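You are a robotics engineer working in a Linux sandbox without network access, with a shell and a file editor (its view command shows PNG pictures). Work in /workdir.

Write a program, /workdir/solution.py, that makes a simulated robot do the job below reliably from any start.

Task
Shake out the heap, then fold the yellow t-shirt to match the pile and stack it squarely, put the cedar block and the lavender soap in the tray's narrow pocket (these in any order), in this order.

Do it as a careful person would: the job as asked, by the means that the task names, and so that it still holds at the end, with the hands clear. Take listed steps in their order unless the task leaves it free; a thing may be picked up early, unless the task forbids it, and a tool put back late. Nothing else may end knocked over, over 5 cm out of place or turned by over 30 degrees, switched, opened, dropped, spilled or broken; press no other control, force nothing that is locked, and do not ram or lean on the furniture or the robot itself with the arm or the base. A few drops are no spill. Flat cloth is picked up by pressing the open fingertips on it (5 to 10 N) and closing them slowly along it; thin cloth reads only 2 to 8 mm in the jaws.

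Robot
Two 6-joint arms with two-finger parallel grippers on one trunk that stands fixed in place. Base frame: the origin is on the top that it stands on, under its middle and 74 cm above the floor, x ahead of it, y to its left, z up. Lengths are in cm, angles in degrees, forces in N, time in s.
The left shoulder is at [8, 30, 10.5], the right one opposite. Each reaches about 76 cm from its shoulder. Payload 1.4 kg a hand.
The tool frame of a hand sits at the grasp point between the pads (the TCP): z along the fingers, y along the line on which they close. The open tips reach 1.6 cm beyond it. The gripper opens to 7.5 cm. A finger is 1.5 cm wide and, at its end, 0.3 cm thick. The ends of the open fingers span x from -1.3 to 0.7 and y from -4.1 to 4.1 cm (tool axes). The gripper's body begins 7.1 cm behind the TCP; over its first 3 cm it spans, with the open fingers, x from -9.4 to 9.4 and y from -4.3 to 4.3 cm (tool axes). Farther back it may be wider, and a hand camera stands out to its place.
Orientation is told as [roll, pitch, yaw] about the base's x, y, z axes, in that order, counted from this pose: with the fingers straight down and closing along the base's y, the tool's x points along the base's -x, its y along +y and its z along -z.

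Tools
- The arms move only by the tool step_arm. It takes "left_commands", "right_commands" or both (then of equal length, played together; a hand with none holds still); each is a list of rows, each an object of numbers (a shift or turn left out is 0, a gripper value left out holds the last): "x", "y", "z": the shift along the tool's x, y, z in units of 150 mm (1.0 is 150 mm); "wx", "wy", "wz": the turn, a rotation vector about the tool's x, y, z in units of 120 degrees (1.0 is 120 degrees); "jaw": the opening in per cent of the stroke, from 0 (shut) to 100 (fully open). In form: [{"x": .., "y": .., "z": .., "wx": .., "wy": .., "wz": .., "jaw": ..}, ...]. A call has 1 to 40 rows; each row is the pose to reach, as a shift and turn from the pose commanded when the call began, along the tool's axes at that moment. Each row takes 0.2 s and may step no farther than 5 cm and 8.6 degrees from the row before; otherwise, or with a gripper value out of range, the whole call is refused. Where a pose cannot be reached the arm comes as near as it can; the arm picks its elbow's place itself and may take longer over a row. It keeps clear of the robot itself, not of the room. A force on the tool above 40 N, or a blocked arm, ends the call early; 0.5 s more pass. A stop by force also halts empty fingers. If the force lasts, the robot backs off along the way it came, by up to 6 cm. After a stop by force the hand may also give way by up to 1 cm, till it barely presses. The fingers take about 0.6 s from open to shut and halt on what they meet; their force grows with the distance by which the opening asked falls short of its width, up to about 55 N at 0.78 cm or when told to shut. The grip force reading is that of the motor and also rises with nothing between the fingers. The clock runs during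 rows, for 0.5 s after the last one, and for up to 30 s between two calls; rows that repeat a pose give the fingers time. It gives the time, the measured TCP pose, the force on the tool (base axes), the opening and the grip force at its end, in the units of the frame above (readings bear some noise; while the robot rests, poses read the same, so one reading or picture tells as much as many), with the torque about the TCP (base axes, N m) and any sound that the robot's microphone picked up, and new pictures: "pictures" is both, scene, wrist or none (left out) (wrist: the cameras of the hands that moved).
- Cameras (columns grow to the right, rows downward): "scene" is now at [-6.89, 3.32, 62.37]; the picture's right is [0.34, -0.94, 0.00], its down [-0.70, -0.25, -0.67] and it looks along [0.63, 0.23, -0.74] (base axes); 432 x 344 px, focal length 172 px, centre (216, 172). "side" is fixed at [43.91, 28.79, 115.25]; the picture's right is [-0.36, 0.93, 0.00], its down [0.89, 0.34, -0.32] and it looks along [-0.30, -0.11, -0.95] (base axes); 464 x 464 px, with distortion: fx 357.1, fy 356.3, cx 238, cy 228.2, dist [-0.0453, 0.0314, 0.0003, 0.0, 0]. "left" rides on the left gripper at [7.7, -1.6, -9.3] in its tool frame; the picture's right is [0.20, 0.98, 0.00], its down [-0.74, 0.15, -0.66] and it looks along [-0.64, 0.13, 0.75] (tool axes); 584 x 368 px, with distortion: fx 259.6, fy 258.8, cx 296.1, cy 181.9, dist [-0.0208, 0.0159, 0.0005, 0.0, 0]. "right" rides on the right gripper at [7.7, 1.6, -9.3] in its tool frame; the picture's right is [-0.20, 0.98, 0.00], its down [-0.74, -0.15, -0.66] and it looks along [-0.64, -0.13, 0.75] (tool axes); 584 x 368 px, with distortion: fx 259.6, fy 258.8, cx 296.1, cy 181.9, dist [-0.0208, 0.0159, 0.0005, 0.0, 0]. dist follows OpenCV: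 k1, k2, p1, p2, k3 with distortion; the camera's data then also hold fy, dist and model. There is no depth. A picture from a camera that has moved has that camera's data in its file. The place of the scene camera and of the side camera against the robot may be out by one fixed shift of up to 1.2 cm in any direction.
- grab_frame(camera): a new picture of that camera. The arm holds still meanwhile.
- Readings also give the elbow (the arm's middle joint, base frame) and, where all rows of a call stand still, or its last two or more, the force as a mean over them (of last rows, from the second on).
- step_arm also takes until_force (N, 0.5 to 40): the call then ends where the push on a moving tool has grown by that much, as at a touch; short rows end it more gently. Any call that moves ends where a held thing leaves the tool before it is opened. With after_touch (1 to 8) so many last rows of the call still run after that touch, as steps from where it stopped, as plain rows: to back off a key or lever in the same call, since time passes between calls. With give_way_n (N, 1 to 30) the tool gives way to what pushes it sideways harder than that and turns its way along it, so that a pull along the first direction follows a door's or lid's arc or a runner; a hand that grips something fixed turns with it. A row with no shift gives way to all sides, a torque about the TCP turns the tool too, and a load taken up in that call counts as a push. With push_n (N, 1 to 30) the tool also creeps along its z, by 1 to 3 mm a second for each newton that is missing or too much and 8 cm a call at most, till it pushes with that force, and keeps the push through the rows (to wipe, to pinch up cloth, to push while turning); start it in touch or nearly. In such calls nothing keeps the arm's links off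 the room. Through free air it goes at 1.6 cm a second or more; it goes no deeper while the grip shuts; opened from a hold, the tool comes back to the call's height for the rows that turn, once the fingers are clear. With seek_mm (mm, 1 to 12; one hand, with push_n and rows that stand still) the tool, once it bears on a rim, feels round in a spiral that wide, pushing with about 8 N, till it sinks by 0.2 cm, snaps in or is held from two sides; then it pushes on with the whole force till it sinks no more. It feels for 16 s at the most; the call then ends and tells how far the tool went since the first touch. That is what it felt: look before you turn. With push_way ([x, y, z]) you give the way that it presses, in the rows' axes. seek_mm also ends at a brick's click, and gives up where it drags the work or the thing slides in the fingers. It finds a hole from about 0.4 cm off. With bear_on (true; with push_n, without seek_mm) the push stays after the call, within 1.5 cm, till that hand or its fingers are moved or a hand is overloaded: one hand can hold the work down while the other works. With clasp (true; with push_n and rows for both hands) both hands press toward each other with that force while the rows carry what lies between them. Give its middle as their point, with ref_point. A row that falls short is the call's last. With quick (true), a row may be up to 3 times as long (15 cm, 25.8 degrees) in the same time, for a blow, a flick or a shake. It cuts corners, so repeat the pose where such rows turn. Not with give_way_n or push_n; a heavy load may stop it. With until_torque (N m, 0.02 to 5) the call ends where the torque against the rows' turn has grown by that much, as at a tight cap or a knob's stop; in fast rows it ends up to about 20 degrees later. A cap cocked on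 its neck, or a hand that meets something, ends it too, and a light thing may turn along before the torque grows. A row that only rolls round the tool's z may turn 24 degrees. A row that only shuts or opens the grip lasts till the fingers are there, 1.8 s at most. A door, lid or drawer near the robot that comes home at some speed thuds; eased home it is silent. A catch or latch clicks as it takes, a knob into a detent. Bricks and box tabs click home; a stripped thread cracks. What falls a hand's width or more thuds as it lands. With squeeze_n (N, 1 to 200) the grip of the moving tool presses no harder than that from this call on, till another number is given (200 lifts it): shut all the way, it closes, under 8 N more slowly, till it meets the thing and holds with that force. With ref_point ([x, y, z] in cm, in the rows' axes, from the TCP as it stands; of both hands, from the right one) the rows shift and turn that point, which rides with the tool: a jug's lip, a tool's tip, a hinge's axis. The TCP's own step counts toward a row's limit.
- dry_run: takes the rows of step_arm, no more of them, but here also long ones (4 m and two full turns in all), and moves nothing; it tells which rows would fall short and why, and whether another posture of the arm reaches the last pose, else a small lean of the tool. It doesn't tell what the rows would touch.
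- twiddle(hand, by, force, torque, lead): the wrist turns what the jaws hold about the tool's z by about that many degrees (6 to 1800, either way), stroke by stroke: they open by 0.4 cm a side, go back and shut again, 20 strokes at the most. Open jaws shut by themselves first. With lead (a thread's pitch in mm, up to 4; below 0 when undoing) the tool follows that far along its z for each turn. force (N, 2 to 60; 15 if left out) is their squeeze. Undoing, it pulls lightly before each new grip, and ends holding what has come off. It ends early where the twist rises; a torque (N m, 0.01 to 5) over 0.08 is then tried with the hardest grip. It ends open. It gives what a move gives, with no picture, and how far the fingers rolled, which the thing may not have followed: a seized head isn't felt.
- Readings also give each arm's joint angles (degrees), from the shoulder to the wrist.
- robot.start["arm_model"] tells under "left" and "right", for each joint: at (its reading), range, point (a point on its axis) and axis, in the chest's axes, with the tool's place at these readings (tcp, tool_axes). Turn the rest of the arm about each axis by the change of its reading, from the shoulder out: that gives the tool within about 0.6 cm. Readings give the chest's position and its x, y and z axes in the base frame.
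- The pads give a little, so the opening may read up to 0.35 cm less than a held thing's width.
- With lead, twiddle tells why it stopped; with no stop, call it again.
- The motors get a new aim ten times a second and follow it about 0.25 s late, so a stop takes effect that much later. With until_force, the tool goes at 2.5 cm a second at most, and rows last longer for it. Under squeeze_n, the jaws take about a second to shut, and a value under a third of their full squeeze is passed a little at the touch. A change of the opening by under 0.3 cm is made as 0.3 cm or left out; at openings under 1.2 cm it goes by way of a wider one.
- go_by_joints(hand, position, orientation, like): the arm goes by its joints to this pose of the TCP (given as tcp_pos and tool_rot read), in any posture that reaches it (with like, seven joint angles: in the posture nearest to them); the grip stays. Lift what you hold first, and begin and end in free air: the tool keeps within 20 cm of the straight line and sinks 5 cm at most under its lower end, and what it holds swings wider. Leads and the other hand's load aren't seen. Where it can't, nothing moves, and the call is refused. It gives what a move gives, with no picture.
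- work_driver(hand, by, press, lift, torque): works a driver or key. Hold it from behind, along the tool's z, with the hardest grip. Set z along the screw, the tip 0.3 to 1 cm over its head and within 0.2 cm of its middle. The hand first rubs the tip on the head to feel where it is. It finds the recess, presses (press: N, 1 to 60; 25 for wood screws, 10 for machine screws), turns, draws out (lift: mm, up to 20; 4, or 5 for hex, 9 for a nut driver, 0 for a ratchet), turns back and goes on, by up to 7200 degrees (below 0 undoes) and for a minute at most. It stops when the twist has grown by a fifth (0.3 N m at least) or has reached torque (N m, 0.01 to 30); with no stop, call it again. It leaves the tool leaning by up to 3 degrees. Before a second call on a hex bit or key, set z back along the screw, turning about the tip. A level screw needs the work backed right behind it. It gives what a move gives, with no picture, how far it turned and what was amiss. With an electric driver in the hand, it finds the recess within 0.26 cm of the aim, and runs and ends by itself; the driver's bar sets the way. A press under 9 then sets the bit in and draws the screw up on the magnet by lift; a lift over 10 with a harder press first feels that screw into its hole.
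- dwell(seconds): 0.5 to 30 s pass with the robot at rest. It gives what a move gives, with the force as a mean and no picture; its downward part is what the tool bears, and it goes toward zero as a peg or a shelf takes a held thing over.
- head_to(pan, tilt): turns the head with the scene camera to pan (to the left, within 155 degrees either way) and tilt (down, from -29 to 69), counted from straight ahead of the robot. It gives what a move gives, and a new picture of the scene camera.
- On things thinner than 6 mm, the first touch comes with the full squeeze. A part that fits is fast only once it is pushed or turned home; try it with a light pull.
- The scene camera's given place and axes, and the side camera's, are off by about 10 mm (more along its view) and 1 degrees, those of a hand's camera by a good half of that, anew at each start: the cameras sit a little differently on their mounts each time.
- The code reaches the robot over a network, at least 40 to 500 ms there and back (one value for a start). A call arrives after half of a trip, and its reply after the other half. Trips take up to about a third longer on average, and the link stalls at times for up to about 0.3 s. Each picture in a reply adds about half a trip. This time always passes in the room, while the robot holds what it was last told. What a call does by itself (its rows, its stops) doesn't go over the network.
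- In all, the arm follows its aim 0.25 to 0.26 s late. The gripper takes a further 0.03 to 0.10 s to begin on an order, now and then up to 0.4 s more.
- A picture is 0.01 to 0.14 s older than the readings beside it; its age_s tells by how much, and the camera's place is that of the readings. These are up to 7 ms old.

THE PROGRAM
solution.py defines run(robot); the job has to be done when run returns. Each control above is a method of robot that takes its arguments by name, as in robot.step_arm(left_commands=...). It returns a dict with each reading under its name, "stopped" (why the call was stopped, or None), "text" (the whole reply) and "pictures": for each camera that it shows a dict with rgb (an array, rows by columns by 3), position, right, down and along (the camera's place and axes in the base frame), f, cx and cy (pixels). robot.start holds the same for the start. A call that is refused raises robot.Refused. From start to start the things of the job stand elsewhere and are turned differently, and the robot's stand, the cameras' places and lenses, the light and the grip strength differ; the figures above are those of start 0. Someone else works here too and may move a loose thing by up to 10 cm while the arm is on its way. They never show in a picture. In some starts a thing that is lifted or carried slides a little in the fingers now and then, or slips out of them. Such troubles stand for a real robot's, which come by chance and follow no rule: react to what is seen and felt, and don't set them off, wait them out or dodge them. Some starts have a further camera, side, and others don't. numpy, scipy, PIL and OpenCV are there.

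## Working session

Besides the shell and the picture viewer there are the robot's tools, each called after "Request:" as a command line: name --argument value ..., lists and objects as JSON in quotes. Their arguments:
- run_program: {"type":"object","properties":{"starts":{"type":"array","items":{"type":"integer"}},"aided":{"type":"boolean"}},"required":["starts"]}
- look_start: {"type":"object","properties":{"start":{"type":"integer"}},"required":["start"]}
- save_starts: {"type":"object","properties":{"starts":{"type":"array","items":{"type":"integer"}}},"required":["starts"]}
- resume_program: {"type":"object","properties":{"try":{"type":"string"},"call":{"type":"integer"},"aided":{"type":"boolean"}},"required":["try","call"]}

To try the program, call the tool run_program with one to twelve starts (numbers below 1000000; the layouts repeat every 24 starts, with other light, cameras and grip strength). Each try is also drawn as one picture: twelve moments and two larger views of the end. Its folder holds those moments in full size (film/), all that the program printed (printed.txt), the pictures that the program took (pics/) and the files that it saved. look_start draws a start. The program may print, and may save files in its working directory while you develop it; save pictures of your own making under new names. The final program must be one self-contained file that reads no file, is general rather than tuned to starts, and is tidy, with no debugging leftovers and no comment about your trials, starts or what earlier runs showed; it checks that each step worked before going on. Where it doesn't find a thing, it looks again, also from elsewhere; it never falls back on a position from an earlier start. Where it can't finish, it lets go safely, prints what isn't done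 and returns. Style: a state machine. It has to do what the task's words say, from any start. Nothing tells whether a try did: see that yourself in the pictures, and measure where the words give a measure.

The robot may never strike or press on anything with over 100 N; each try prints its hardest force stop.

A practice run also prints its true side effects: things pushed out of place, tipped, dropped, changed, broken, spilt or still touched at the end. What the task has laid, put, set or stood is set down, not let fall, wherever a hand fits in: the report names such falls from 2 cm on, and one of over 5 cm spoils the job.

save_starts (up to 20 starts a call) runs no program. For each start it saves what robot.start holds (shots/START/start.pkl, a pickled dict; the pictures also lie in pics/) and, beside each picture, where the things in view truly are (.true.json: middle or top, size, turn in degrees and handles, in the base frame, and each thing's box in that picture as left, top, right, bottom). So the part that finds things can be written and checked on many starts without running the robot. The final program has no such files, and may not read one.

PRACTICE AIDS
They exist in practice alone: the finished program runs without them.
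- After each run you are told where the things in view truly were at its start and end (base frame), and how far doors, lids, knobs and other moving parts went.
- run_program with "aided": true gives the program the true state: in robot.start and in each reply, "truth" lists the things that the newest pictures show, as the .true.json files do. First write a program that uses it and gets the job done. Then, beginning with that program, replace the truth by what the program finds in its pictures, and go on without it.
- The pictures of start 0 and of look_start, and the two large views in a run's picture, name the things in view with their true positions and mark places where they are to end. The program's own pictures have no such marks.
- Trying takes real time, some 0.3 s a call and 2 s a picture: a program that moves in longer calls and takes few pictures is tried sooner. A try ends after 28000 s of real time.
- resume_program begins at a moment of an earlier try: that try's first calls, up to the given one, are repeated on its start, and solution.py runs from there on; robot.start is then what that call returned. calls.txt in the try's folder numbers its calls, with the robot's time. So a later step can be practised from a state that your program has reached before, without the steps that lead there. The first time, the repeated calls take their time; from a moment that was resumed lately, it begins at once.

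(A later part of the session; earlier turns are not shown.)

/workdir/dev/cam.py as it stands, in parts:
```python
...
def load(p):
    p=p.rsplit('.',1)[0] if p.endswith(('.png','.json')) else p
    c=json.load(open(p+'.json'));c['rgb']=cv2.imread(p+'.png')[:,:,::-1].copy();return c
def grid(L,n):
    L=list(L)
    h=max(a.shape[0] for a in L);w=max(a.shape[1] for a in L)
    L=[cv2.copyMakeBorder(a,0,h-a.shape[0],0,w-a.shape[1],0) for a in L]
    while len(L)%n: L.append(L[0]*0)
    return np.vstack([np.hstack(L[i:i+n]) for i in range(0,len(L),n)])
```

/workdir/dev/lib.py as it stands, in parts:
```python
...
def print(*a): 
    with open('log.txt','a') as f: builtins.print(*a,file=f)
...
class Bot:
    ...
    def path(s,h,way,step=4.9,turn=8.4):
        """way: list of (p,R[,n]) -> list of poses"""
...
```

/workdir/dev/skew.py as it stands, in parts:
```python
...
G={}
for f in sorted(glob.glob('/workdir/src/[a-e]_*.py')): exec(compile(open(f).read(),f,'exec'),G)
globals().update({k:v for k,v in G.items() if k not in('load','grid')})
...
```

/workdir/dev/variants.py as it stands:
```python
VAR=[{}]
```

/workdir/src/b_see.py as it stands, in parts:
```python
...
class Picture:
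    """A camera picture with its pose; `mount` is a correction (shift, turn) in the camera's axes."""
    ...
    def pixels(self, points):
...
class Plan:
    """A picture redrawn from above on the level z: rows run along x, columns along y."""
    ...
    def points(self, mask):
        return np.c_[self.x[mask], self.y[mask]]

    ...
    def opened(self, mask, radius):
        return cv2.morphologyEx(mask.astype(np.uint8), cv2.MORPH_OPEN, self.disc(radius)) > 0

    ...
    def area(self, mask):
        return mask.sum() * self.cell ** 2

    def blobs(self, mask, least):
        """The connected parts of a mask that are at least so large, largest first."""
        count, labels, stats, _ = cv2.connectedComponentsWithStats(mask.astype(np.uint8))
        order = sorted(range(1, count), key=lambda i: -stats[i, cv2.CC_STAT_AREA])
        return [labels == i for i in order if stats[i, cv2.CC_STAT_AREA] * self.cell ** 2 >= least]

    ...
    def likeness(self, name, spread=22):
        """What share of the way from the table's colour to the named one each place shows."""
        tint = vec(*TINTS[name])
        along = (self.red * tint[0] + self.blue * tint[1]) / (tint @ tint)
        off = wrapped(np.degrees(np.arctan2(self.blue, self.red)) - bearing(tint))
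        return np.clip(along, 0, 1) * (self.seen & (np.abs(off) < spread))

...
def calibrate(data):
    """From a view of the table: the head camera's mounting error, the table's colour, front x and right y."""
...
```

Request:
run_program --starts '[4009,4010,4012,4015,4017,4019,4021,4022,4024,4025,4027,4028]' --aided false

```text
start 4009: the program ran to its end; ended at 380 s after 140 calls; force stops 0; side effects: none; picture: runs/058_start4009/film.png
truly, at the start (base frame, cm): yellow t-shirt middle [36.9, 11.7, 3.2], its own corners (two of the hem, then the upper outer ends) [[44.7, 10.2, 0.1], [37.5, 11.2, 0.1], [34.5, 22.4, 0.1], [40.4, 2.9, 0.1]], the middle of its top edge [29.3, 15.9, 0.5], 20% lying open; cedar block middle [36.6, -17.8, 1.0], turned 92.0 degrees; tray's narrow pocket top [16.3, 63.0, 0.4], turned 90.0 degrees; lavender soap middle [26.5, -16.6, 1.0], turned 67.0 degrees; folded t-shirt middle [33.9, 63.2, 3.6], turned 91.0 degrees; folded t-shirt middle [33.1, 63.1, 1.5], turned 89.0 degrees; drawer tray middle [30.5, 63.0, 1.3], turned 90.0 degrees
truly, at the end (base frame, cm): yellow t-shirt middle [36.3, 61.9, 6.0], its own corners (two of the hem, then the upper outer ends) [[29.9, 58.9, 5.3], [27.8, 68.9, 5.5], [34.2, 58.3, 5.9], [30.9, 65.9, 6.8]], the middle of its top edge [24.5, 62.0, 4.8], 27% lying open; cedar block middle [17.8, 66.5, 1.5], turned 88.0 degrees; tray's narrow pocket top [17.6, 63.1, 0.4], turned 88.0 degrees; lavender soap middle [17.4, 59.0, 1.5], turned 89.0 degrees
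The shirt's edges lie within 2.1 cm of the pile's.

start 4010: the program ran to its end; ended at 447 s after 187 calls; force stops 0; side effects: none; picture: runs/058_start4010/film.png
truly, at the start (base frame, cm): yellow t-shirt middle [13.9, 5.1, 3.2], its own corners (two of the hem, then the upper outer ends) [[21.8, 5.5, 0.1], [14.6, 4.7, 0.1], [9.0, 15.0, 0.1], [19.3, -2.7, 0.1]], the middle of its top edge [5.5, 7.4, 0.5], 20% lying open; cedar block middle [23.2, -14.5, 1.0], turned 89.0 degrees; tray's narrow pocket top [1.3, 63.0, 0.4], turned 90.0 degrees; lavender soap middle [13.6, -18.6, 1.0], turned 63.0 degrees; folded t-shirt middle [18.9, 63.2, 3.6], turned 91.0 degrees; folded t-shirt middle [18.1, 63.1, 1.5], turned 89.0 degrees; drawer tray middle [15.5, 63.0, 1.3], turned 90.0 degrees
truly, at the end (base frame, cm): yellow t-shirt middle [20.9, 63.0, 5.9], its own corners (two of the hem, then the upper outer ends) [[12.7, 60.8, 5.6], [14.1, 69.1, 5.7], [16.8, 60.8, 5.4], [15.0, 65.5, 6.2]], the middle of its top edge [8.7, 62.2, 4.8], 29% lying open; cedar block middle [1.3, 66.6, 1.5], turned 89.0 degrees; tray's narrow pocket top [2.2, 63.1, 0.4], turned 89.0 degrees; lavender soap middle [1.2, 58.9, 1.5], turned 89.0 degrees
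clear_area: the soap does not show between the fingers
The shirt's edges lie within 1.5 cm of the pile's.

start 4012: the program ran to its end; ended at 406 s after 154 calls; force stops 0; side effects: none; picture: runs/058_start4012/film.png
truly, at the start (base frame, cm): yellow t-shirt middle [24.5, 0.6, 3.2], its own corners (two of the hem, then the upper outer ends) [[31.5, 4.3, 0.1], [25.3, 0.6, 0.1], [15.9, 7.5, 0.1], [32.7, -4.1, 0.1]], the middle of its top edge [16.0, -0.8, 0.5], 21% lying open; cedar block middle [32.2, -18.3, 1.0], turned 82.0 degrees; tray's narrow pocket top [9.9, 58.2, 0.4], turned 90.0 degrees; lavender soap middle [24.0, -23.9, 1.0], turned 102.0 degrees; folded t-shirt middle [27.5, 58.3, 3.6], turned 90.0 degrees; folded t-shirt middle [26.7, 58.2, 1.5], turned 89.0 degrees; drawer tray middle [24.1, 58.1, 1.3], turned 90.0 degrees
truly, at the end (base frame, cm): yellow t-shirt middle [29.4, 57.8, 6.1], its own corners (two of the hem, then the upper outer ends) [[20.9, 58.9, 4.8], [25.1, 63.9, 5.6], [24.4, 61.1, 5.8], [29.5, 62.1, 7.5]], the middle of its top edge [18.6, 51.3, 6.5], 27% lying open; cedar block middle [10.3, 62.3, 1.5], turned 87.0 degrees; tray's narrow pocket top [10.6, 58.4, 0.4], turned 88.0 degrees; lavender soap middle [9.8, 54.6, 1.5], turned -93.0 degrees
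stack: the fingers caught too little cloth
The shirt's edges lie within 7.8 cm of the pile's.
Not done: the shirt is not in its place.

start 4015: the program ran to its end; ended at 425 s after 152 calls; force stops 0; side effects: none; picture: runs/058_start4015/film.png
truly, at the start (base frame, cm): yellow t-shirt middle [19.6, 3.9, 3.2], its own corners (two of the hem, then the upper outer ends) [[27.5, 3.1, 0.1], [20.3, 3.5, 0.1], [16.4, 14.5, 0.1], [23.8, -4.6, 0.1]], the middle of its top edge [11.8, 7.6, 0.5], 21% lying open; cedar block middle [34.1, -22.0, 1.0], turned 88.0 degrees; tray's narrow pocket top [11.3, 58.0, 0.4], turned 90.0 degrees; lavender soap middle [20.8, -22.2, 1.0], turned 81.0 degrees; folded t-shirt middle [28.9, 58.2, 3.6], turned 91.0 degrees; folded t-shirt middle [28.1, 58.1, 1.5], turned 89.0 degrees; drawer tray middle [25.5, 58.0, 1.3], turned 90.0 degrees
truly, at the end (base frame, cm): yellow t-shirt middle [31.6, 57.8, 5.8], its own corners (two of the hem, then the upper outer ends) [[23.4, 56.0, 6.1], [23.7, 65.2, 5.8], [28.6, 52.7, 5.8], [26.4, 61.7, 6.5]], the middle of its top edge [20.0, 57.1, 4.8], 29% lying open; cedar block middle [12.4, 62.9, 1.5], turned 88.0 degrees; tray's narrow pocket top [12.4, 58.9, 0.4], turned 88.0 degrees; lavender soap middle [11.7, 55.4, 1.5], turned 87.0 degrees
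draw_in: the fingers caught too little cloth
The shirt's edges lie within 1.3 cm of the pile's.

start 4017: the program ran to its end; ended at 418 s after 161 calls; force stops 0; side effects: none; picture: runs/058_start4017/film.png
truly, at the start (base frame, cm): yellow t-shirt middle [33.5, 8.4, 3.2], its own corners (two of the hem, then the upper outer ends) [[41.4, 7.8, 0.1], [34.1, 8.0, 0.1], [29.9, 18.8, 0.1], [37.9, 0.1, 0.1]], the middle of its top edge [25.5, 11.8, 0.5], 21% lying open; cedar block middle [39.7, -13.0, 1.0], turned 90.0 degrees; tray's narrow pocket top [16.3, 63.0, 0.4], turned 90.0 degrees; lavender soap middle [27.1, -13.1, 1.0], turned 85.0 degrees; folded t-shirt middle [33.9, 63.2, 3.6], turned 91.0 degrees; folded t-shirt middle [33.1, 63.1, 1.5], turned 89.0 degrees; drawer tray middle [30.5, 63.0, 1.3], turned 90.0 degrees
truly, at the end (base frame, cm): yellow t-shirt middle [37.3, 63.1, 5.8], its own corners (two of the hem, then the upper outer ends) [[27.6, 59.9, 4.8], [29.5, 69.4, 5.5], [33.0, 59.7, 5.6], [32.7, 66.9, 6.9]], the middle of its top edge [25.5, 62.7, 4.8], 28% lying open; cedar block middle [18.3, 68.0, 1.5], turned 88.0 degrees; tray's narrow pocket top [17.9, 64.2, 0.4], turned 88.0 degrees; lavender soap middle [17.3, 60.4, 1.5], turned 86.0 degrees
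The shirt's edges lie within 1.3 cm of the pile's.
stow: a thing slipped from the left hand

start 4019: the program ran to its end; ended at 393 s after 144 calls; force stops 0; side effects: none; picture: runs/058_start4019/film.png
truly, at the start (base frame, cm): yellow t-shirt middle [34.6, -2.6, 3.2], its own corners (two of the hem, then the upper outer ends) [[42.2, -0.5, 0.1], [35.3, -2.8, 0.1], [27.7, 6.0, 0.1], [41.6, -8.9, 0.1]], the middle of its top edge [25.9, -2.1, 0.5], 20% lying open; cedar block middle [37.1, -24.0, 1.0], turned 81.0 degrees; tray's narrow pocket top [16.5, 53.6, 0.4], turned 90.0 degrees; lavender soap middle [29.6, -27.1, 1.0], turned 92.0 degrees; folded t-shirt middle [34.0, 54.0, 3.6], turned 91.0 degrees; folded t-shirt middle [33.3, 53.8, 1.5], turned 90.0 degrees; drawer tray middle [30.7, 53.7, 1.3], turned 90.0 degrees
truly, at the end (base frame, cm): yellow t-shirt middle [35.9, 52.4, 5.8], its own corners (two of the hem, then the upper outer ends) [[29.7, 50.5, 5.2], [28.1, 60.1, 5.5], [33.1, 48.5, 5.8], [31.0, 57.0, 5.8]], the middle of its top edge [23.7, 52.0, 4.8], 29% lying open; cedar block middle [17.3, 57.2, 1.5], turned 89.0 degrees; tray's narrow pocket top [17.3, 53.4, 0.4], turned 89.0 degrees; lavender soap middle [17.3, 49.4, 1.5], turned 91.0 degrees
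The shirt's edges lie within 1.8 cm of the pile's.

start 4021: the program ran to its end; ended at 416 s after 155 calls; force stops 0; side effects: none; picture: runs/058_start4021/film.png
truly, at the start (base frame, cm): yellow t-shirt middle [30.5, -0.4, 3.2], its own corners (two of the hem, then the upper outer ends) [[37.9, 2.6, 0.1], [31.3, -0.5, 0.1], [22.6, 7.4, 0.1], [38.2, -5.9, 0.1]], the middle of its top edge [21.9, -1.0, 0.5], 21% lying open; cedar block middle [37.9, -25.5, 1.0], turned 116.0 degrees; tray's narrow pocket top [16.3, 53.0, 0.4], turned 90.0 degrees; lavender soap middle [28.1, -23.2, 1.0], turned 97.0 degrees; folded t-shirt middle [33.9, 53.2, 3.6], turned 91.0 degrees; folded t-shirt middle [33.1, 53.1, 1.5], turned 89.0 degrees; drawer tray middle [30.5, 53.0, 1.3], turned 90.0 degrees
truly, at the end (base frame, cm): yellow t-shirt middle [36.5, 53.3, 6.0], its own corners (two of the hem, then the upper outer ends) [[30.9, 50.2, 5.3], [28.6, 61.6, 5.3], [32.7, 50.1, 6.7], [30.0, 58.6, 6.7]], the middle of its top edge [24.5, 52.3, 4.8], 28% lying open; cedar block middle [17.2, 57.7, 1.5], turned -90.0 degrees; tray's narrow pocket top [17.5, 53.6, 0.4], turned 89.0 degrees; lavender soap middle [16.8, 50.2, 1.5], turned -89.0 degrees
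The shirt's edges lie within 1.4 cm of the pile's.
stow: the block does not show between the fingers

start 4022: the program ran to its end; ended at 398 s after 142 calls; force stops 0; side effects: none; picture: runs/058_start4022/film.png
truly, at the start (base frame, cm): yellow t-shirt middle [30.9, -0.4, 3.2], its own corners (two of the hem, then the upper outer ends) [[38.8, -1.1, 0.1], [31.5, -0.8, 0.1], [27.4, 10.1, 0.1], [35.2, -8.8, 0.1]], the middle of its top edge [22.9, 3.1, 0.5], 21% lying open; cedar block middle [36.5, -26.5, 1.0], turned 94.0 degrees; tray's narrow pocket top [12.5, 54.1, 0.4], turned 89.0 degrees; lavender soap middle [26.8, -27.1, 1.0], turned 84.0 degrees; folded t-shirt middle [30.1, 54.1, 3.6], turned 90.0 degrees; folded t-shirt middle [29.3, 54.0, 1.5], turned 88.0 degrees; drawer tray middle [26.7, 53.9, 1.3], turned 89.0 degrees
truly, at the end (base frame, cm): yellow t-shirt middle [31.6, 53.9, 6.0], its own corners (two of the hem, then the upper outer ends) [[25.5, 52.4, 5.3], [25.5, 61.5, 5.3], [28.6, 50.8, 5.9], [23.8, 59.5, 5.9]], the middle of its top edge [19.4, 53.8, 4.7], 28% lying open; cedar block middle [12.5, 58.1, 1.5], turned 88.0 degrees; tray's narrow pocket top [13.1, 54.1, 0.4], turned 89.0 degrees; lavender soap middle [12.5, 50.5, 1.5], turned 89.0 degrees
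The shirt's edges lie within 0.4 cm of the pile's.

start 4024: the program ran to its end; ended at 389 s after 140 calls; force stops 0; side effects: none; picture: runs/058_start4024/film.png
truly, at the start (base frame, cm): yellow t-shirt middle [21.7, 0.8, 3.2], its own corners (two of the hem, then the upper outer ends) [[29.5, 2.2, 0.1], [22.4, 0.6, 0.1], [15.7, 10.1, 0.1], [28.1, -6.2, 0.1]], the middle of its top edge [13.1, 2.1, 0.5], 21% lying open; cedar block middle [31.0, -21.0, 1.0], turned 110.0 degrees; tray's narrow pocket top [8.0, 59.8, 0.4], turned 86.0 degrees; lavender soap middle [22.6, -23.2, 1.0], turned 105.0 degrees; folded t-shirt middle [25.5, 58.9, 3.6], turned 87.0 degrees; folded t-shirt middle [24.8, 59.1, 1.5], turned 86.0 degrees; drawer tray middle [22.2, 58.9, 1.3], turned 86.0 degrees
truly, at the end (base frame, cm): yellow t-shirt middle [28.3, 58.2, 6.1], its own corners (two of the hem, then the upper outer ends) [[22.9, 57.4, 5.5], [22.6, 66.6, 5.5], [24.9, 54.0, 6.6], [22.8, 63.8, 6.5]], the middle of its top edge [16.3, 58.1, 4.8], 27% lying open; cedar block middle [9.1, 64.1, 1.5], turned -97.0 degrees; tray's narrow pocket top [9.0, 60.6, 0.4], turned 84.0 degrees; lavender soap middle [8.2, 56.6, 1.5], turned -97.0 degrees
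The shirt's edges lie within 1.3 cm of the pile's.

start 4025: the program ran to its end; ended at 442 s after 165 calls; force stops 0; side effects: none; picture: runs/058_start4025/film.png
truly, at the start (base frame, cm): yellow t-shirt middle [25.6, 12.6, 3.2], its own corners (two of the hem, then the upper outer ends) [[32.9, 15.8, 0.1], [26.4, 12.5, 0.1], [17.6, 20.2, 0.1], [33.4, 7.3, 0.1]], the middle of its top edge [17.0, 11.9, 0.5], 20% lying open; cedar block middle [37.2, -17.1, 1.0], turned 110.0 degrees; tray's narrow pocket top [13.0, 64.5, 0.4], turned 88.0 degrees; lavender soap middle [29.3, -15.1, 1.0], turned 108.0 degrees; folded t-shirt middle [30.6, 64.0, 3.6], turned 88.0 degrees; folded t-shirt middle [29.9, 64.0, 1.5], turned 87.0 degrees; drawer tray middle [27.2, 63.9, 1.3], turned 88.0 degrees
truly, at the end (base frame, cm): yellow t-shirt middle [33.3, 63.1, 6.0], its own corners (two of the hem, then the upper outer ends) [[24.9, 62.6, 5.2], [26.1, 70.6, 5.1], [29.7, 58.8, 6.0], [28.3, 69.1, 6.7]], the middle of its top edge [21.2, 63.9, 4.8], 27% lying open; cedar block middle [14.5, 68.0, 1.5], turned -97.0 degrees; tray's narrow pocket top [14.4, 65.0, 0.4], turned 85.0 degrees; lavender soap middle [13.8, 60.5, 1.5], turned -95.0 degrees
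draw_up: the fingers caught too little cloth
draw_up: the fingers caught too little cloth
The shirt's edges lie within 0.5 cm of the pile's.

start 4027: the program ran to its end; ended at 407 s after 157 calls; force stops 0; side effects: none; picture: runs/058_start4027/film.png
truly, at the start (base frame, cm): yellow t-shirt middle [18.6, 9.1, 3.2], its own corners (two of the hem, then the upper outer ends) [[26.3, 11.1, 0.1], [19.3, 8.9, 0.1], [11.8, 17.8, 0.1], [25.5, 2.7, 0.1]], the middle of its top edge [9.9, 9.7, 0.5], 21% lying open; cedar block middle [22.8, -15.7, 1.0], turned 73.0 degrees; tray's narrow pocket top [1.3, 63.0, 0.4], turned 90.0 degrees; lavender soap middle [14.6, -17.6, 1.0], turned 84.0 degrees; folded t-shirt middle [18.9, 63.2, 3.6], turned 91.0 degrees; folded t-shirt middle [18.1, 63.1, 1.5], turned 89.0 degrees; drawer tray middle [15.5, 63.0, 1.3], turned 90.0 degrees
truly, at the end (base frame, cm): yellow t-shirt middle [21.8, 63.2, 5.9], its own corners (two of the hem, then the upper outer ends) [[13.8, 61.7, 5.5], [15.1, 69.6, 5.6], [18.2, 61.0, 5.5], [16.1, 65.2, 6.4]], the middle of its top edge [9.6, 63.2, 4.8], 30% lying open; cedar block middle [2.3, 68.4, 1.5], turned 86.0 degrees; tray's narrow pocket top [3.0, 64.7, 0.4], turned 86.0 degrees; lavender soap middle [2.0, 60.8, 1.5], turned -95.0 degrees
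The shirt's edges lie within 2.1 cm of the pile's.

start 4028: the program ran to its end; ended at 346 s after 193 calls; force stops 0; side effects: none; picture: runs/058_start4028/film.png
truly, at the start (base frame, cm): yellow t-shirt middle [17.0, 6.7, 3.2], its own corners (two of the hem, then the upper outer ends) [[25.0, 6.6, 0.1], [17.7, 6.3, 0.1], [12.7, 16.8, 0.1], [22.0, -1.3, 0.1]], the middle of its top edge [8.8, 9.5, 0.5], 20% lying open; cedar block middle [34.6, -18.4, 1.0], turned 73.0 degrees; tray's narrow pocket top [11.3, 58.0, 0.4], turned 90.0 degrees; lavender soap middle [22.0, -20.5, 1.0], turned 73.0 degrees; folded t-shirt middle [28.9, 58.2, 3.6], turned 91.0 degrees; folded t-shirt middle [28.1, 58.1, 1.5], turned 89.0 degrees; drawer tray middle [25.5, 58.0, 1.3], turned 90.0 degrees
truly, at the end (base frame, cm): yellow t-shirt middle [18.3, 1.0, 1.8], its own corners (two of the hem, then the upper outer ends) [[31.2, -0.8, 0.4], [20.8, 9.3, 0.1], [18.6, 22.2, 0.7], [17.0, -22.6, 0.6]], the middle of its top edge [16.2, 0.7, 0.2], 37% lying open; cedar block middle [10.3, 61.7, 1.5], turned 87.0 degrees; tray's narrow pocket top [11.3, 58.0, 0.4], turned 90.0 degrees; lavender soap middle [10.7, 54.0, 1.5], turned 87.0 degrees
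take_hem: the left hand finds no way to its place
take_hem: the left hand finds no way to its place
take_hem: the left hand finds no way to its place
take_hem: the fingers caught too little cloth
take_hem: the left hand finds no way to its place
take_hem: the left hand finds no way to its place
Not done: the shirt is not in its place.
```

```bash
cd /workdir/dev; python3 - <<'E'
import glob,cv2,os,numpy as np
from cam import grid
F=sorted(glob.glob('/workdir/runs/058_start4028/pics/*_scene.png'))
print([os.path.basename(f)[:3] for f in F])
L=[]
for f in F[4:20]:
    im=cv2.imread(f)[40:300,50:390].copy(); cv2.putText(im,os.path.basename(f)[:3],(3,14),0,.5,(0,0,255),1); L.append(im)
if os.path.exists('../out/a.png'): os.remove('../out/a.png')
cv2.imwrite('../out/a.png',grid(L,4))
E
sed -n 30,110p ../runs/058_start4028/calls.txt | awk '{printf "%s:%s:%s  ",$1,$2,$4}'; sed -n 262,273p ../src/e_job.py
```

```text
['000', '004', '011', '018', '020', '027', '029', '036', '037', '042', '050', '064', '078', '096', '101', '102', '111', '134', '151', '171', '173', '180', '182', '183', '185', '193', '195', '201', '203', '204', '206', '214', '216']
30:76.0:step_arm  31:77.5:step_arm  32:79.5:step_arm  33:79.9:dry_run  34:85.3:step_arm  35:86.8:step_arm  36:89.2:step_arm  37:89.6:dry_run  38:95.0:step_arm  39:100.6:step_arm  40:105.0:step_arm  41:108.6:step_arm  42:110.8:step_arm  43:111.3:dry_run  44:111.7:dry_run  45:112.2:dry_run  46:112.7:dry_run  47:113.1:dry_run  48:113.6:dry_run  49:114.0:dry_run  50:116.2:step_arm  51:117.3:step_arm  52:118.4:step_arm  53:119.6:go_by_joints  54:120.0:grab_frame  55:122.3:step_arm  56:122.7:dry_run  57:123.2:dry_run  58:123.6:dry_run  59:124.0:dry_run  60:124.5:dry_run  61:124.9:dry_run  62:125.3:dry_run  63:127.4:step_arm  64:128.6:step_arm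  65:129.8:step_arm  66:130.9:go_by_joints  67:131.3:grab_frame  68:133.5:step_arm  69:133.9:dry_run  70:134.4:dry_run  71:134.8:dry_run  72:135.3:dry_run  73:135.8:dry_run  74:136.2:dry_run  75:136.7:dry_run  76:139.0:step_arm  77:140.1:step_arm  78:141.3:step_arm  79:142.4:go_by_joints  80:143.6:step_arm  81:145.4:step_arm  82:146.5:go_by_joints  83:147.0:grab_frame  84:149.1:step_arm  85:149.6:dry_run  86:154.8:step_arm  87:156.1:step_arm  88:157.5:step_arm  89:159.6:step_arm  90:160.0:dry_run  91:165.4:step_arm  92:166.6:step_arm  93:172.1:step_arm  94:176.4:step_arm  95:180.0:step_arm  96:182.2:step_arm  97:182.6:dry_run  98:183.1:dry_run  99:183.6:dry_run  100:184.0:dry_run  101:184.4:dry_run  102:184.8:dry_run  103:185.3:dry_run  104:185.8:dry_run  105:186.3:dry_run  106:186.8:dry_run  107:187.2:dry_run  108:187.7:dry_run  109:193.8:step_arm  110:198.5:step_arm                     end + np.r_[unit(SHOULDER[hand][:2] - end[:2]), 0, 0, 0, 0], end - (spare, 0, 0, 0, 0, 0)]
            if joint_margin(hand, low[:, :3], plain_axes(low)).min() > 3 and self.arms.can_reach({hand: way}):
                return end
        raise Trouble("the %s hand finds no way to its place" % hand)

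    def grip_pose(self, hand, place, direction, near):
        """A pose to pinch the cloth's edge, with the fingers closing as nearly from this direction as can be."""
        self.move(hand).jaw(5).wait(4).play()
        pitches = (0, 10, 20, 30) if place[0] > 20 else (0, -12, 10, 20)
        changes = sorted(product((0, -20, 20, -40, 40, -60, 60), pitches), key=lambda c: abs(c[0]) + max(c[1], -3 * c[1]))
        return self.first_reachable(hand, [dipped(pose(place, PRESS, closing_yaw(direction, near) + turn, pitch), direction)
                                           for turn, pitch in changes], 1.5)
```

View /workdir/out/a.png

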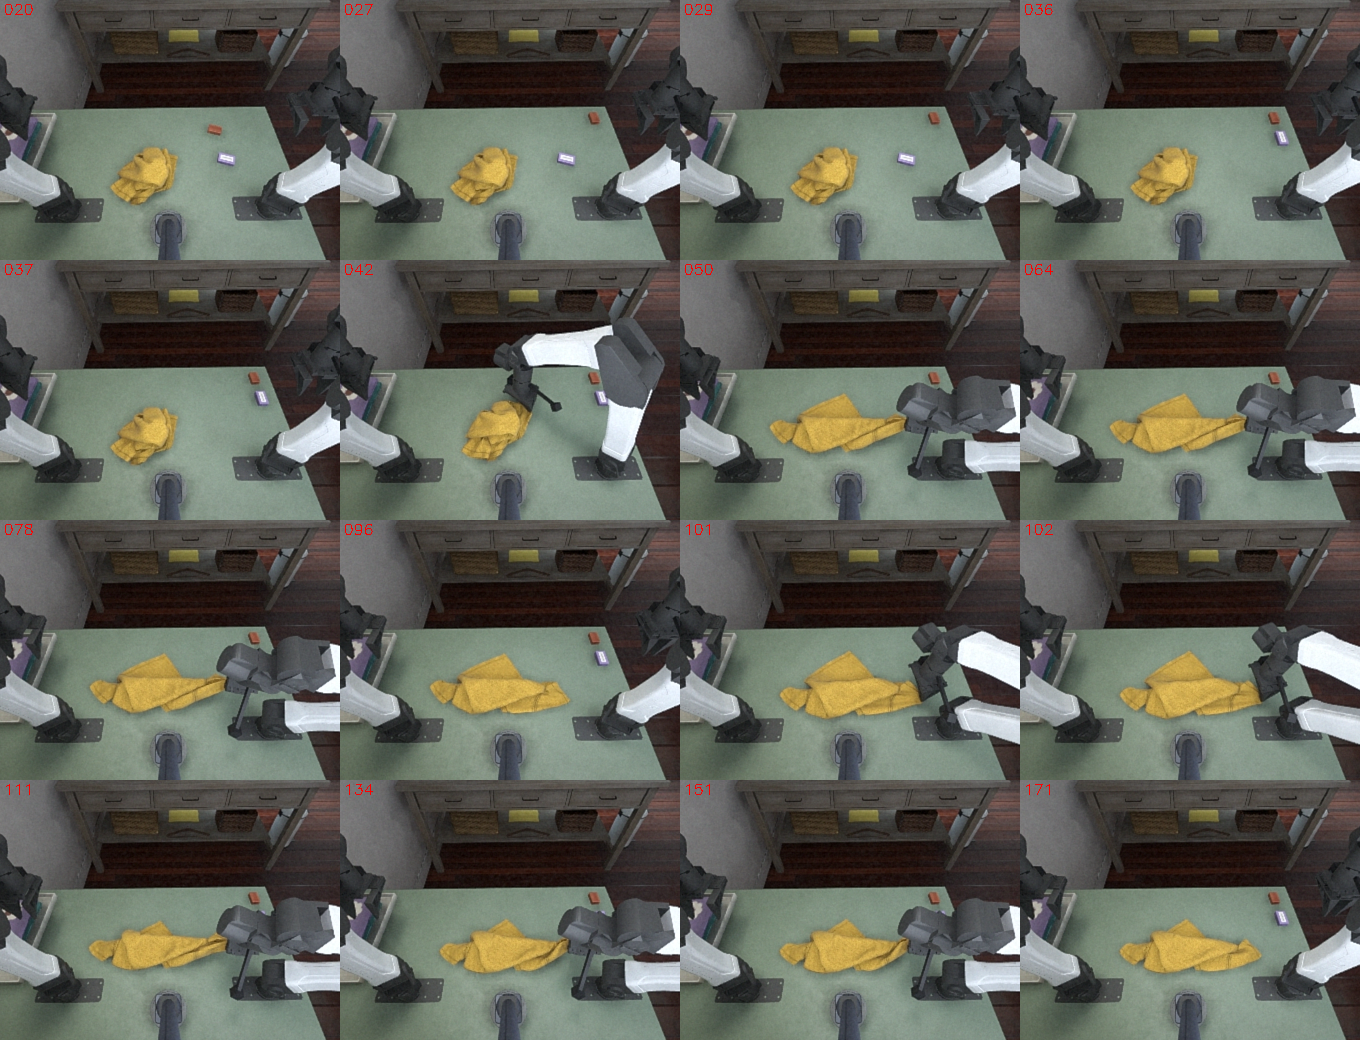

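```bash
cd /workdir/dev; N=6 python3 seq.py 058 4012 4009 4027; cp ../out/a.png ../out/b1.png; python3 - <<'E'
import cv2,numpy as np,glob,os
a=cv2.imread('/workdir/out/b1.png')
F=sorted(glob.glob('/workdir/runs/058_start4028/film/*.png')); print([os.path.basename(f) for f in F], cv2.imread(F[0]).shape)
F2=sorted(glob.glob('/workdir/runs/058_start4012/film/*.png')); print([os.path.basename(f) for f in F2])
row=np.hstack([cv2.resize(cv2.imread(f),(342,272)) for f in F[2:6]])
os.remove('/workdir/out/a.png'); cv2.imwrite('/workdir/out/a.png',np.vstack([a,row]))
E
sed -n 85,125p ../runs/058_start4012/calls.txt | awk '{printf "%s:%s:%s  ",$1,$2,$4}'
```

```text
['00_0s.png', '01_34s.png', '02_68s.png', '03_101s.png', '04_139s.png', '05_167s.png', '06_205s.png', '07_240s.png', '08_284s.png', '09_313s.png', '10_339s.png', '11_346s.png'] (400, 640, 3)
['00_0s.png', '01_34s.png', '02_66s.png', '03_101s.png', '04_141s.png', '05_199s.png', '06_253s.png', '07_311s.png', '08_340s.png', '09_375s.png', '10_385s.png', '11_406s.png']
85:239.6:dry_run  86:244.7:step_arm  87:247.6:step_arm  88:249.4:step_arm  89:250.3:step_arm  90:251.6:step_arm  91:253.0:step_arm  92:253.8:go_by_joints  93:255.1:step_arm  94:256.4:step_arm  95:257.2:go_by_joints  96:257.5:grab_frame  97:257.9:dry_run  98:267.6:step_arm  99:269.3:step_arm  100:274.8:step_arm  101:281.7:step_arm  102:284.8:step_arm  103:288.9:step_arm  104:290.8:step_arm  105:299.5:step_arm  106:300.7:step_arm  107:302.6:step_arm  108:304.9:step_arm  109:306.9:step_arm  110:308.7:head_to  111:311.2:step_arm  112:313.0:head_to  113:314.9:step_arm  114:315.1:grab_frame  115:315.4:dry_run  116:317.4:step_arm  117:322.0:step_arm  118:322.1:dry_run  119:326.2:step_arm  120:329.9:step_arm  121:332.1:step_arm  122:333.8:head_to  123:336.2:step_arm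  124:338.3:step_arm  125:340.1:head_to  
```

View /workdir/out/a.png

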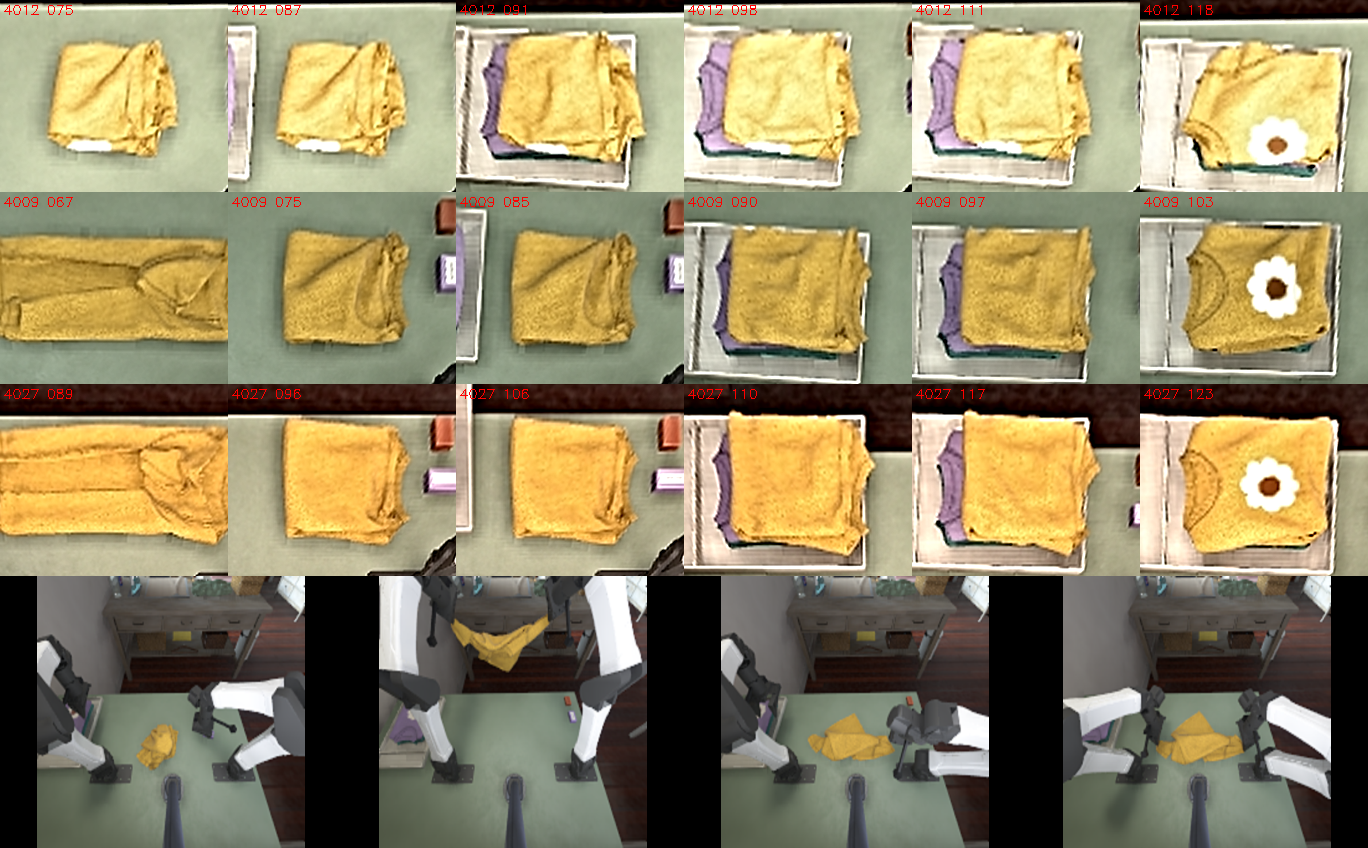

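```bash
cd /workdir/dev; cat > early.py <<'E'
"""early.py RUN_start.. -> out/a.png : the head's views from the heap on, from above"""
import sys,glob,os,json
from cam import load,grid
G={}
for f in sorted(glob.glob('/workdir/src/[a-e]_*.py')): exec(compile(open(f).read(),f,'exec'),G)
globals().update({k:v for k,v in G.items() if k not in('load','grid')})
R=[];S=3.4;N=int(os.environ.get('N',6))
for s in sys.argv[1:]:
    d=f'/workdir/runs/{s}'; F=[f for f in sorted(glob.glob(d+'/pics/*_scene.png'))]
    mount,tint,front,right=calibrate(load(F[1]))
    F=[f for f in F[1:] if abs(load(f)['along'][1])<0.1]
    ar=[]
    for f in F[:22]:
        p=Plan(Picture(load(f),mount),(-4,55),(-45,48),.5,tint); m=p.likeness('shirt')>0.5; ar.append(np.ptp(p.points(p.blobs(m,40)[0])[:,1]))
    k=next(i for i,a in enumerate(ar) if a>36); L=[]
    for f in F[k-2:k-2+N]:
        c=load(f); pic=Picture(c,mount)
        a=np.arange(54,0,-1/S); b=np.arange(36,-30,-1/S); B,A=np.meshgrid(b,a)
        uv=pic.pixels(np.dstack([A,B,0*A+.5])).astype(np.float32)
        im=cv2.remap(np.ascontiguousarray(c['rgb'][:,:,::-1]),uv[...,0],uv[...,1],cv2.INTER_CUBIC)
        x=im.astype(np.float32); im=np.uint8(np.clip(x+0.8*(x-cv2.GaussianBlur(x,(0,0),10)).mean(2,keepdims=True),0,255))
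        cv2.putText(im,s[9:]+' '+os.path.basename(f)[:3],(3,14),0,.45,(0,0,255),1); L.append(im)
    R.append(np.hstack(L))
if os.path.exists('/workdir/out/a.png'): os.remove('/workdir/out/a.png')
cv2.imwrite('/workdir/out/a.png',np.vstack(R))
E
python3 early.py 058_start4012 057_start3004 058_start4028 057_start3020 058_start4015
```

```text
Traceback (most recent call last):
  File "/workdir/dev/early.py", line 14, in <module>
    p=Plan(Picture(load(f),mount),(-4,55),(-45,48),.5,tint); m=p.likeness('shirt')>0.5; ar.append(np.ptp(p.points(p.blobs(m,40)[0])[:,1]))
                                                                                                                  ~~~~~~~~~~~~~^^^
IndexError: list index out of range
```

View /workdir/out/a.png

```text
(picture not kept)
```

```bash
cd /workdir/dev; sed -i 's/for f in F\[:22\]:/for f in F[:11]:/' early.py; python3 early.py 058_start4012 057_start3004 058_start4028 057_start3020 058_start4015 && echo written
```

```text
Traceback (most recent call last):
  File "/workdir/dev/early.py", line 15, in <module>
    k=next(i for i,a in enumerate(ar) if a>36); L=[]
StopIteration
```

View /workdir/out/a.png

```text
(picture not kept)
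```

```bash
cd /workdir/dev; rm -f ../out/a.png; sed -i 's/for f in F\[:11\]:/for f in F:/; s/ar.append(np.ptp(p.points(p.blobs(m,40)\[0\])\[:,1\]))/ar.append(np.ptp(p.points(p.blobs(m,40)[0])[:,1]))\n        if ar[-1]>36: break/' early.py; python3 early.py 058_start4012 057_start3004 058_start4028 057_start3020 058_start4015 && echo written
```

```text
written
```

View /workdir/out/a.png

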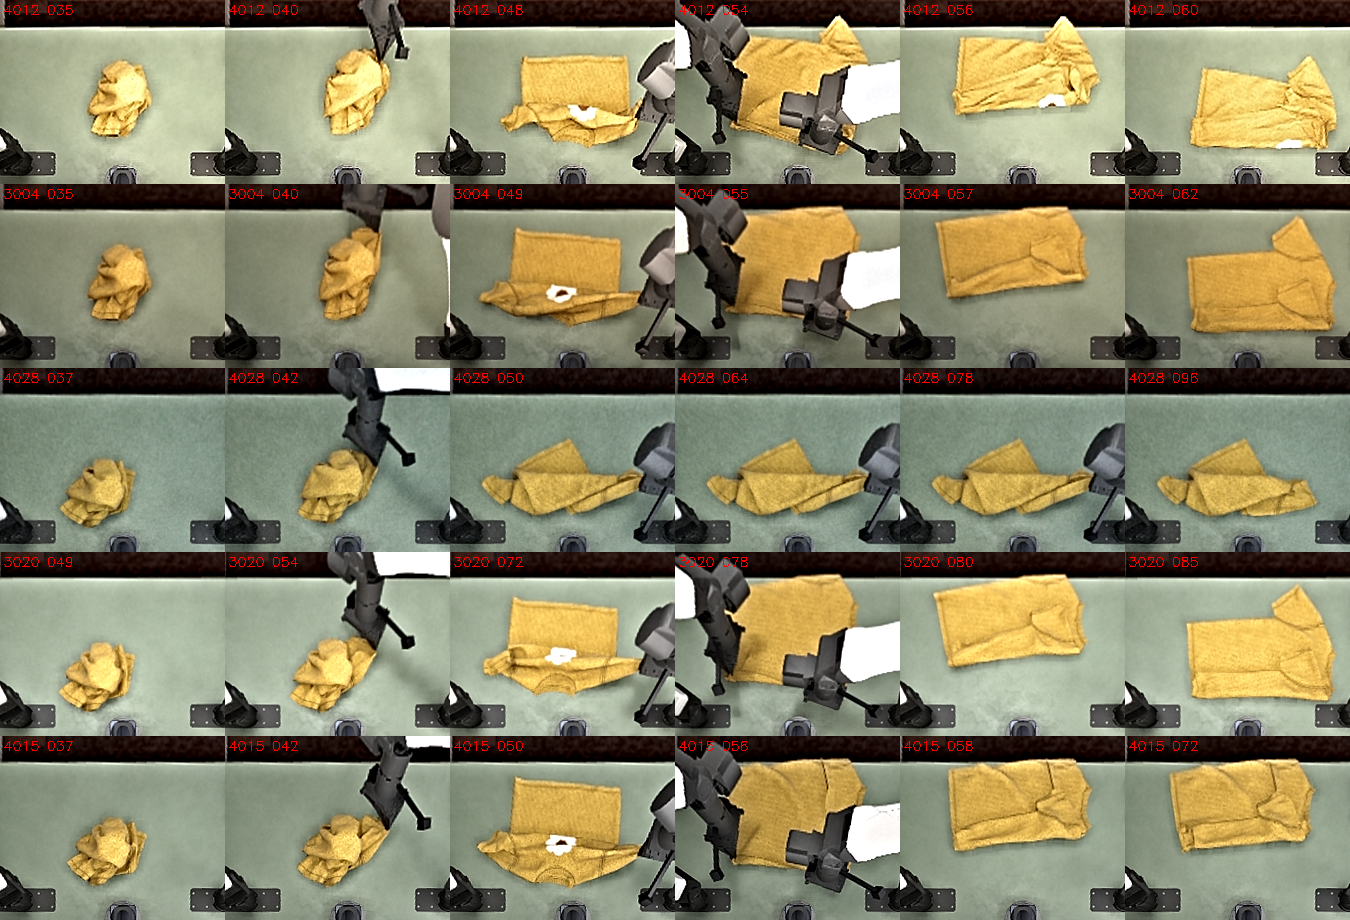

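```bash
cd /workdir/dev; cat > shaken.py <<'E'
import sys,glob,os,json,pickle
from cam import load,grid
from multiprocessing import Pool
G={}
for f in sorted(glob.glob('/workdir/src/[a-e]_*.py')): exec(compile(open(f).read(),f,'exec'),G)
globals().update({k:v for k,v in G.items() if k not in('load','grid')})
def one(d):
  try:
    F=sorted(glob.glob(d+'/pics/*_scene.png'))
    mount,tint,front,right=calibrate(load(F[1]))
    for f in F[4:24]:
        c=load(f)
        if abs(c['along'][1])>0.1: continue
        p=Plan(Picture(c,mount),(-4,55),(-45,48),.5,tint)
        glare=(p.rgb[...,1]>240)&(p.rgb[...,2]<225); y=(p.likeness('shirt')>np.where(glare,.2,.5))&(p.x<front+1.5)
        m0=p.blobs(p.opened(y,.3),40)[0]; m=ndimage.binary_fill_holes(m0); P=p.points(m)
        if np.ptp(P[:,1])>36:
            hole=p.points(m&~m0); return d[14:],front,P,hole,p.area(m)
  except Exception as e: return None
D=[d for r in sys.argv[1:] for d in sorted(glob.glob(f'/workdir/runs/{r}_start*'))]
R=[r for r in Pool(4).map(one,D) if r]; pickle.dump(R,open('shaken.pkl','wb'))
E
(time python3 shaken.py 048 050 051 052 053 054 055 056 057 058) 2>&1 | grep real; python3 - <<'E'
import pickle,numpy as np
R=pickle.load(open('/workdir/dev/shaken.pkl','rb')); T=[]
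for d,front,P,h,a in R:
    x,y=P.T; far=y[(x>x.max()-6)&(x<x.max()-4)]
    T.append((d,front,a,x.max(),np.ptp(far),(far.max()+far.min())/2,y.max(),h[:,1].mean() if len(h)>20 else np.nan))
for k,n in ((2,'area'),(4,'hemw'),(5,'hemy'),(6,'tip'),(7,'print')):
    S=sorted([t for t in T if t[k]==t[k]],key=lambda t:t[k]); print(n,len(S),'med %.1f'%S[len(S)//2][k],[(t[0][:3]+t[0][9:],round(float(t[k]),1)) for t in S[:6]+S[-2:]])
E
cat build.py; cat stub_main.py | head -40; grep -h -i -m6 -E "open|pinch" ../runs/054_start*/printed.txt | head -5; head -30 $(ls ../runs/054_start*/printed.txt | head -1) | cut -c1-200
```

```text
real	0m34.814s
area 107 med 920.5 [('0584028', 554.3), ('050533', 734.8), ('0562059', 753.5), ('050530', 754.8), ('052571', 762.1), ('0532021', 775.1), ('051539', 1104.4), ('052555', 1123.3)]
hemw 107 med 31.8 [('0584028', 16.0), ('0562047', 31.0), ('048492', 31.2), ('048513', 31.2), ('048523', 31.2), ('050490', 31.2), ('0573005', 32.2), ('0573023', 32.2)]
hemy 107 med 2.2 [('0584012', -0.5), ('050533', -0.4), ('055636', 0.0), ('0573005', 0.6), ('0573012', 0.8), ('051540', 0.9), ('050506', 4.0), ('0584028', 5.2)]
tip 107 med 27.5 [('050533', 19.5), ('0584012', 21.2), ('0573005', 25.0), ('0532021', 25.8), ('050530', 26.0), ('0532018', 26.2), ('052552', 28.8), ('048506', 29.0)]
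print 99 med 3.6 [('050533', -4.6), ('0584012', -3.0), ('0573005', 0.7), ('055636', 2.6), ('051535', 2.6), ('051533', 2.6), ('048520', 4.6), ('048506', 4.6)]
"""build.py dev|final -> /workdir/solution.py"""
import sys,glob,re
src=''.join(open(f).read() for f in sorted(glob.glob('/workdir/src/[a-z]_*.py')))
if sys.argv[1]=='final':
    src=re.sub(r'(?m)^.*#dbg\n','',src); assert not re.search(r'\bV\b',src)
else:
    w=open('/workdir/dev/wrap.py').read(); w=w[:w.index('def load')]+w[w.index('def safe'):]
    src+='\n'+w+open('/workdir/dev/bulk.py').read()+open('/workdir/dev/gapcheck.py').read().split('\n',1)[1]+open('/workdir/dev/variants.py').read()+'''
_run=run; print=log
@safe
def run(robot):
    globals().setdefault('V',{}).update(VAR[number()//24%len(VAR)]); log(V)
    if type(robot).__name__=='M2': robot.patch(globals())
    R=Logged(robot); R.Job=Job
    if V.get('stop'): setattr(Job,V['stop'],lambda job:None)
    _run(R)
'''
open(sys.argv[2] if len(sys.argv)>2 else '/workdir/solution.py','w').write(src)
import sys; sys.path.insert(0,'/workdir/dev')
from wrap import *
SET=dict()
A=dict(); B=dict(inset=1.2,gap=3.8)
VAR=[A,B]*6
@safe
def run(robot):
    G,R=load(robot); V=G['V']; V.update(VAR[number()//24%12]); log(V)
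    for f in ('gapcheck',): exec(compile(open('/workdir/dev/%s.py'%f).read(),f,'exec'),G)
    init=G['Job'].__init__
    def start(job,robot): init(job,robot); job.__dict__.update({k:G['np'].array(v) for k,v in SET.items()})
    G['Job'].__init__=start
    if V.get('stop'): setattr(G['Job'],V['stop'],lambda job:None)
    G['run'](R)
```

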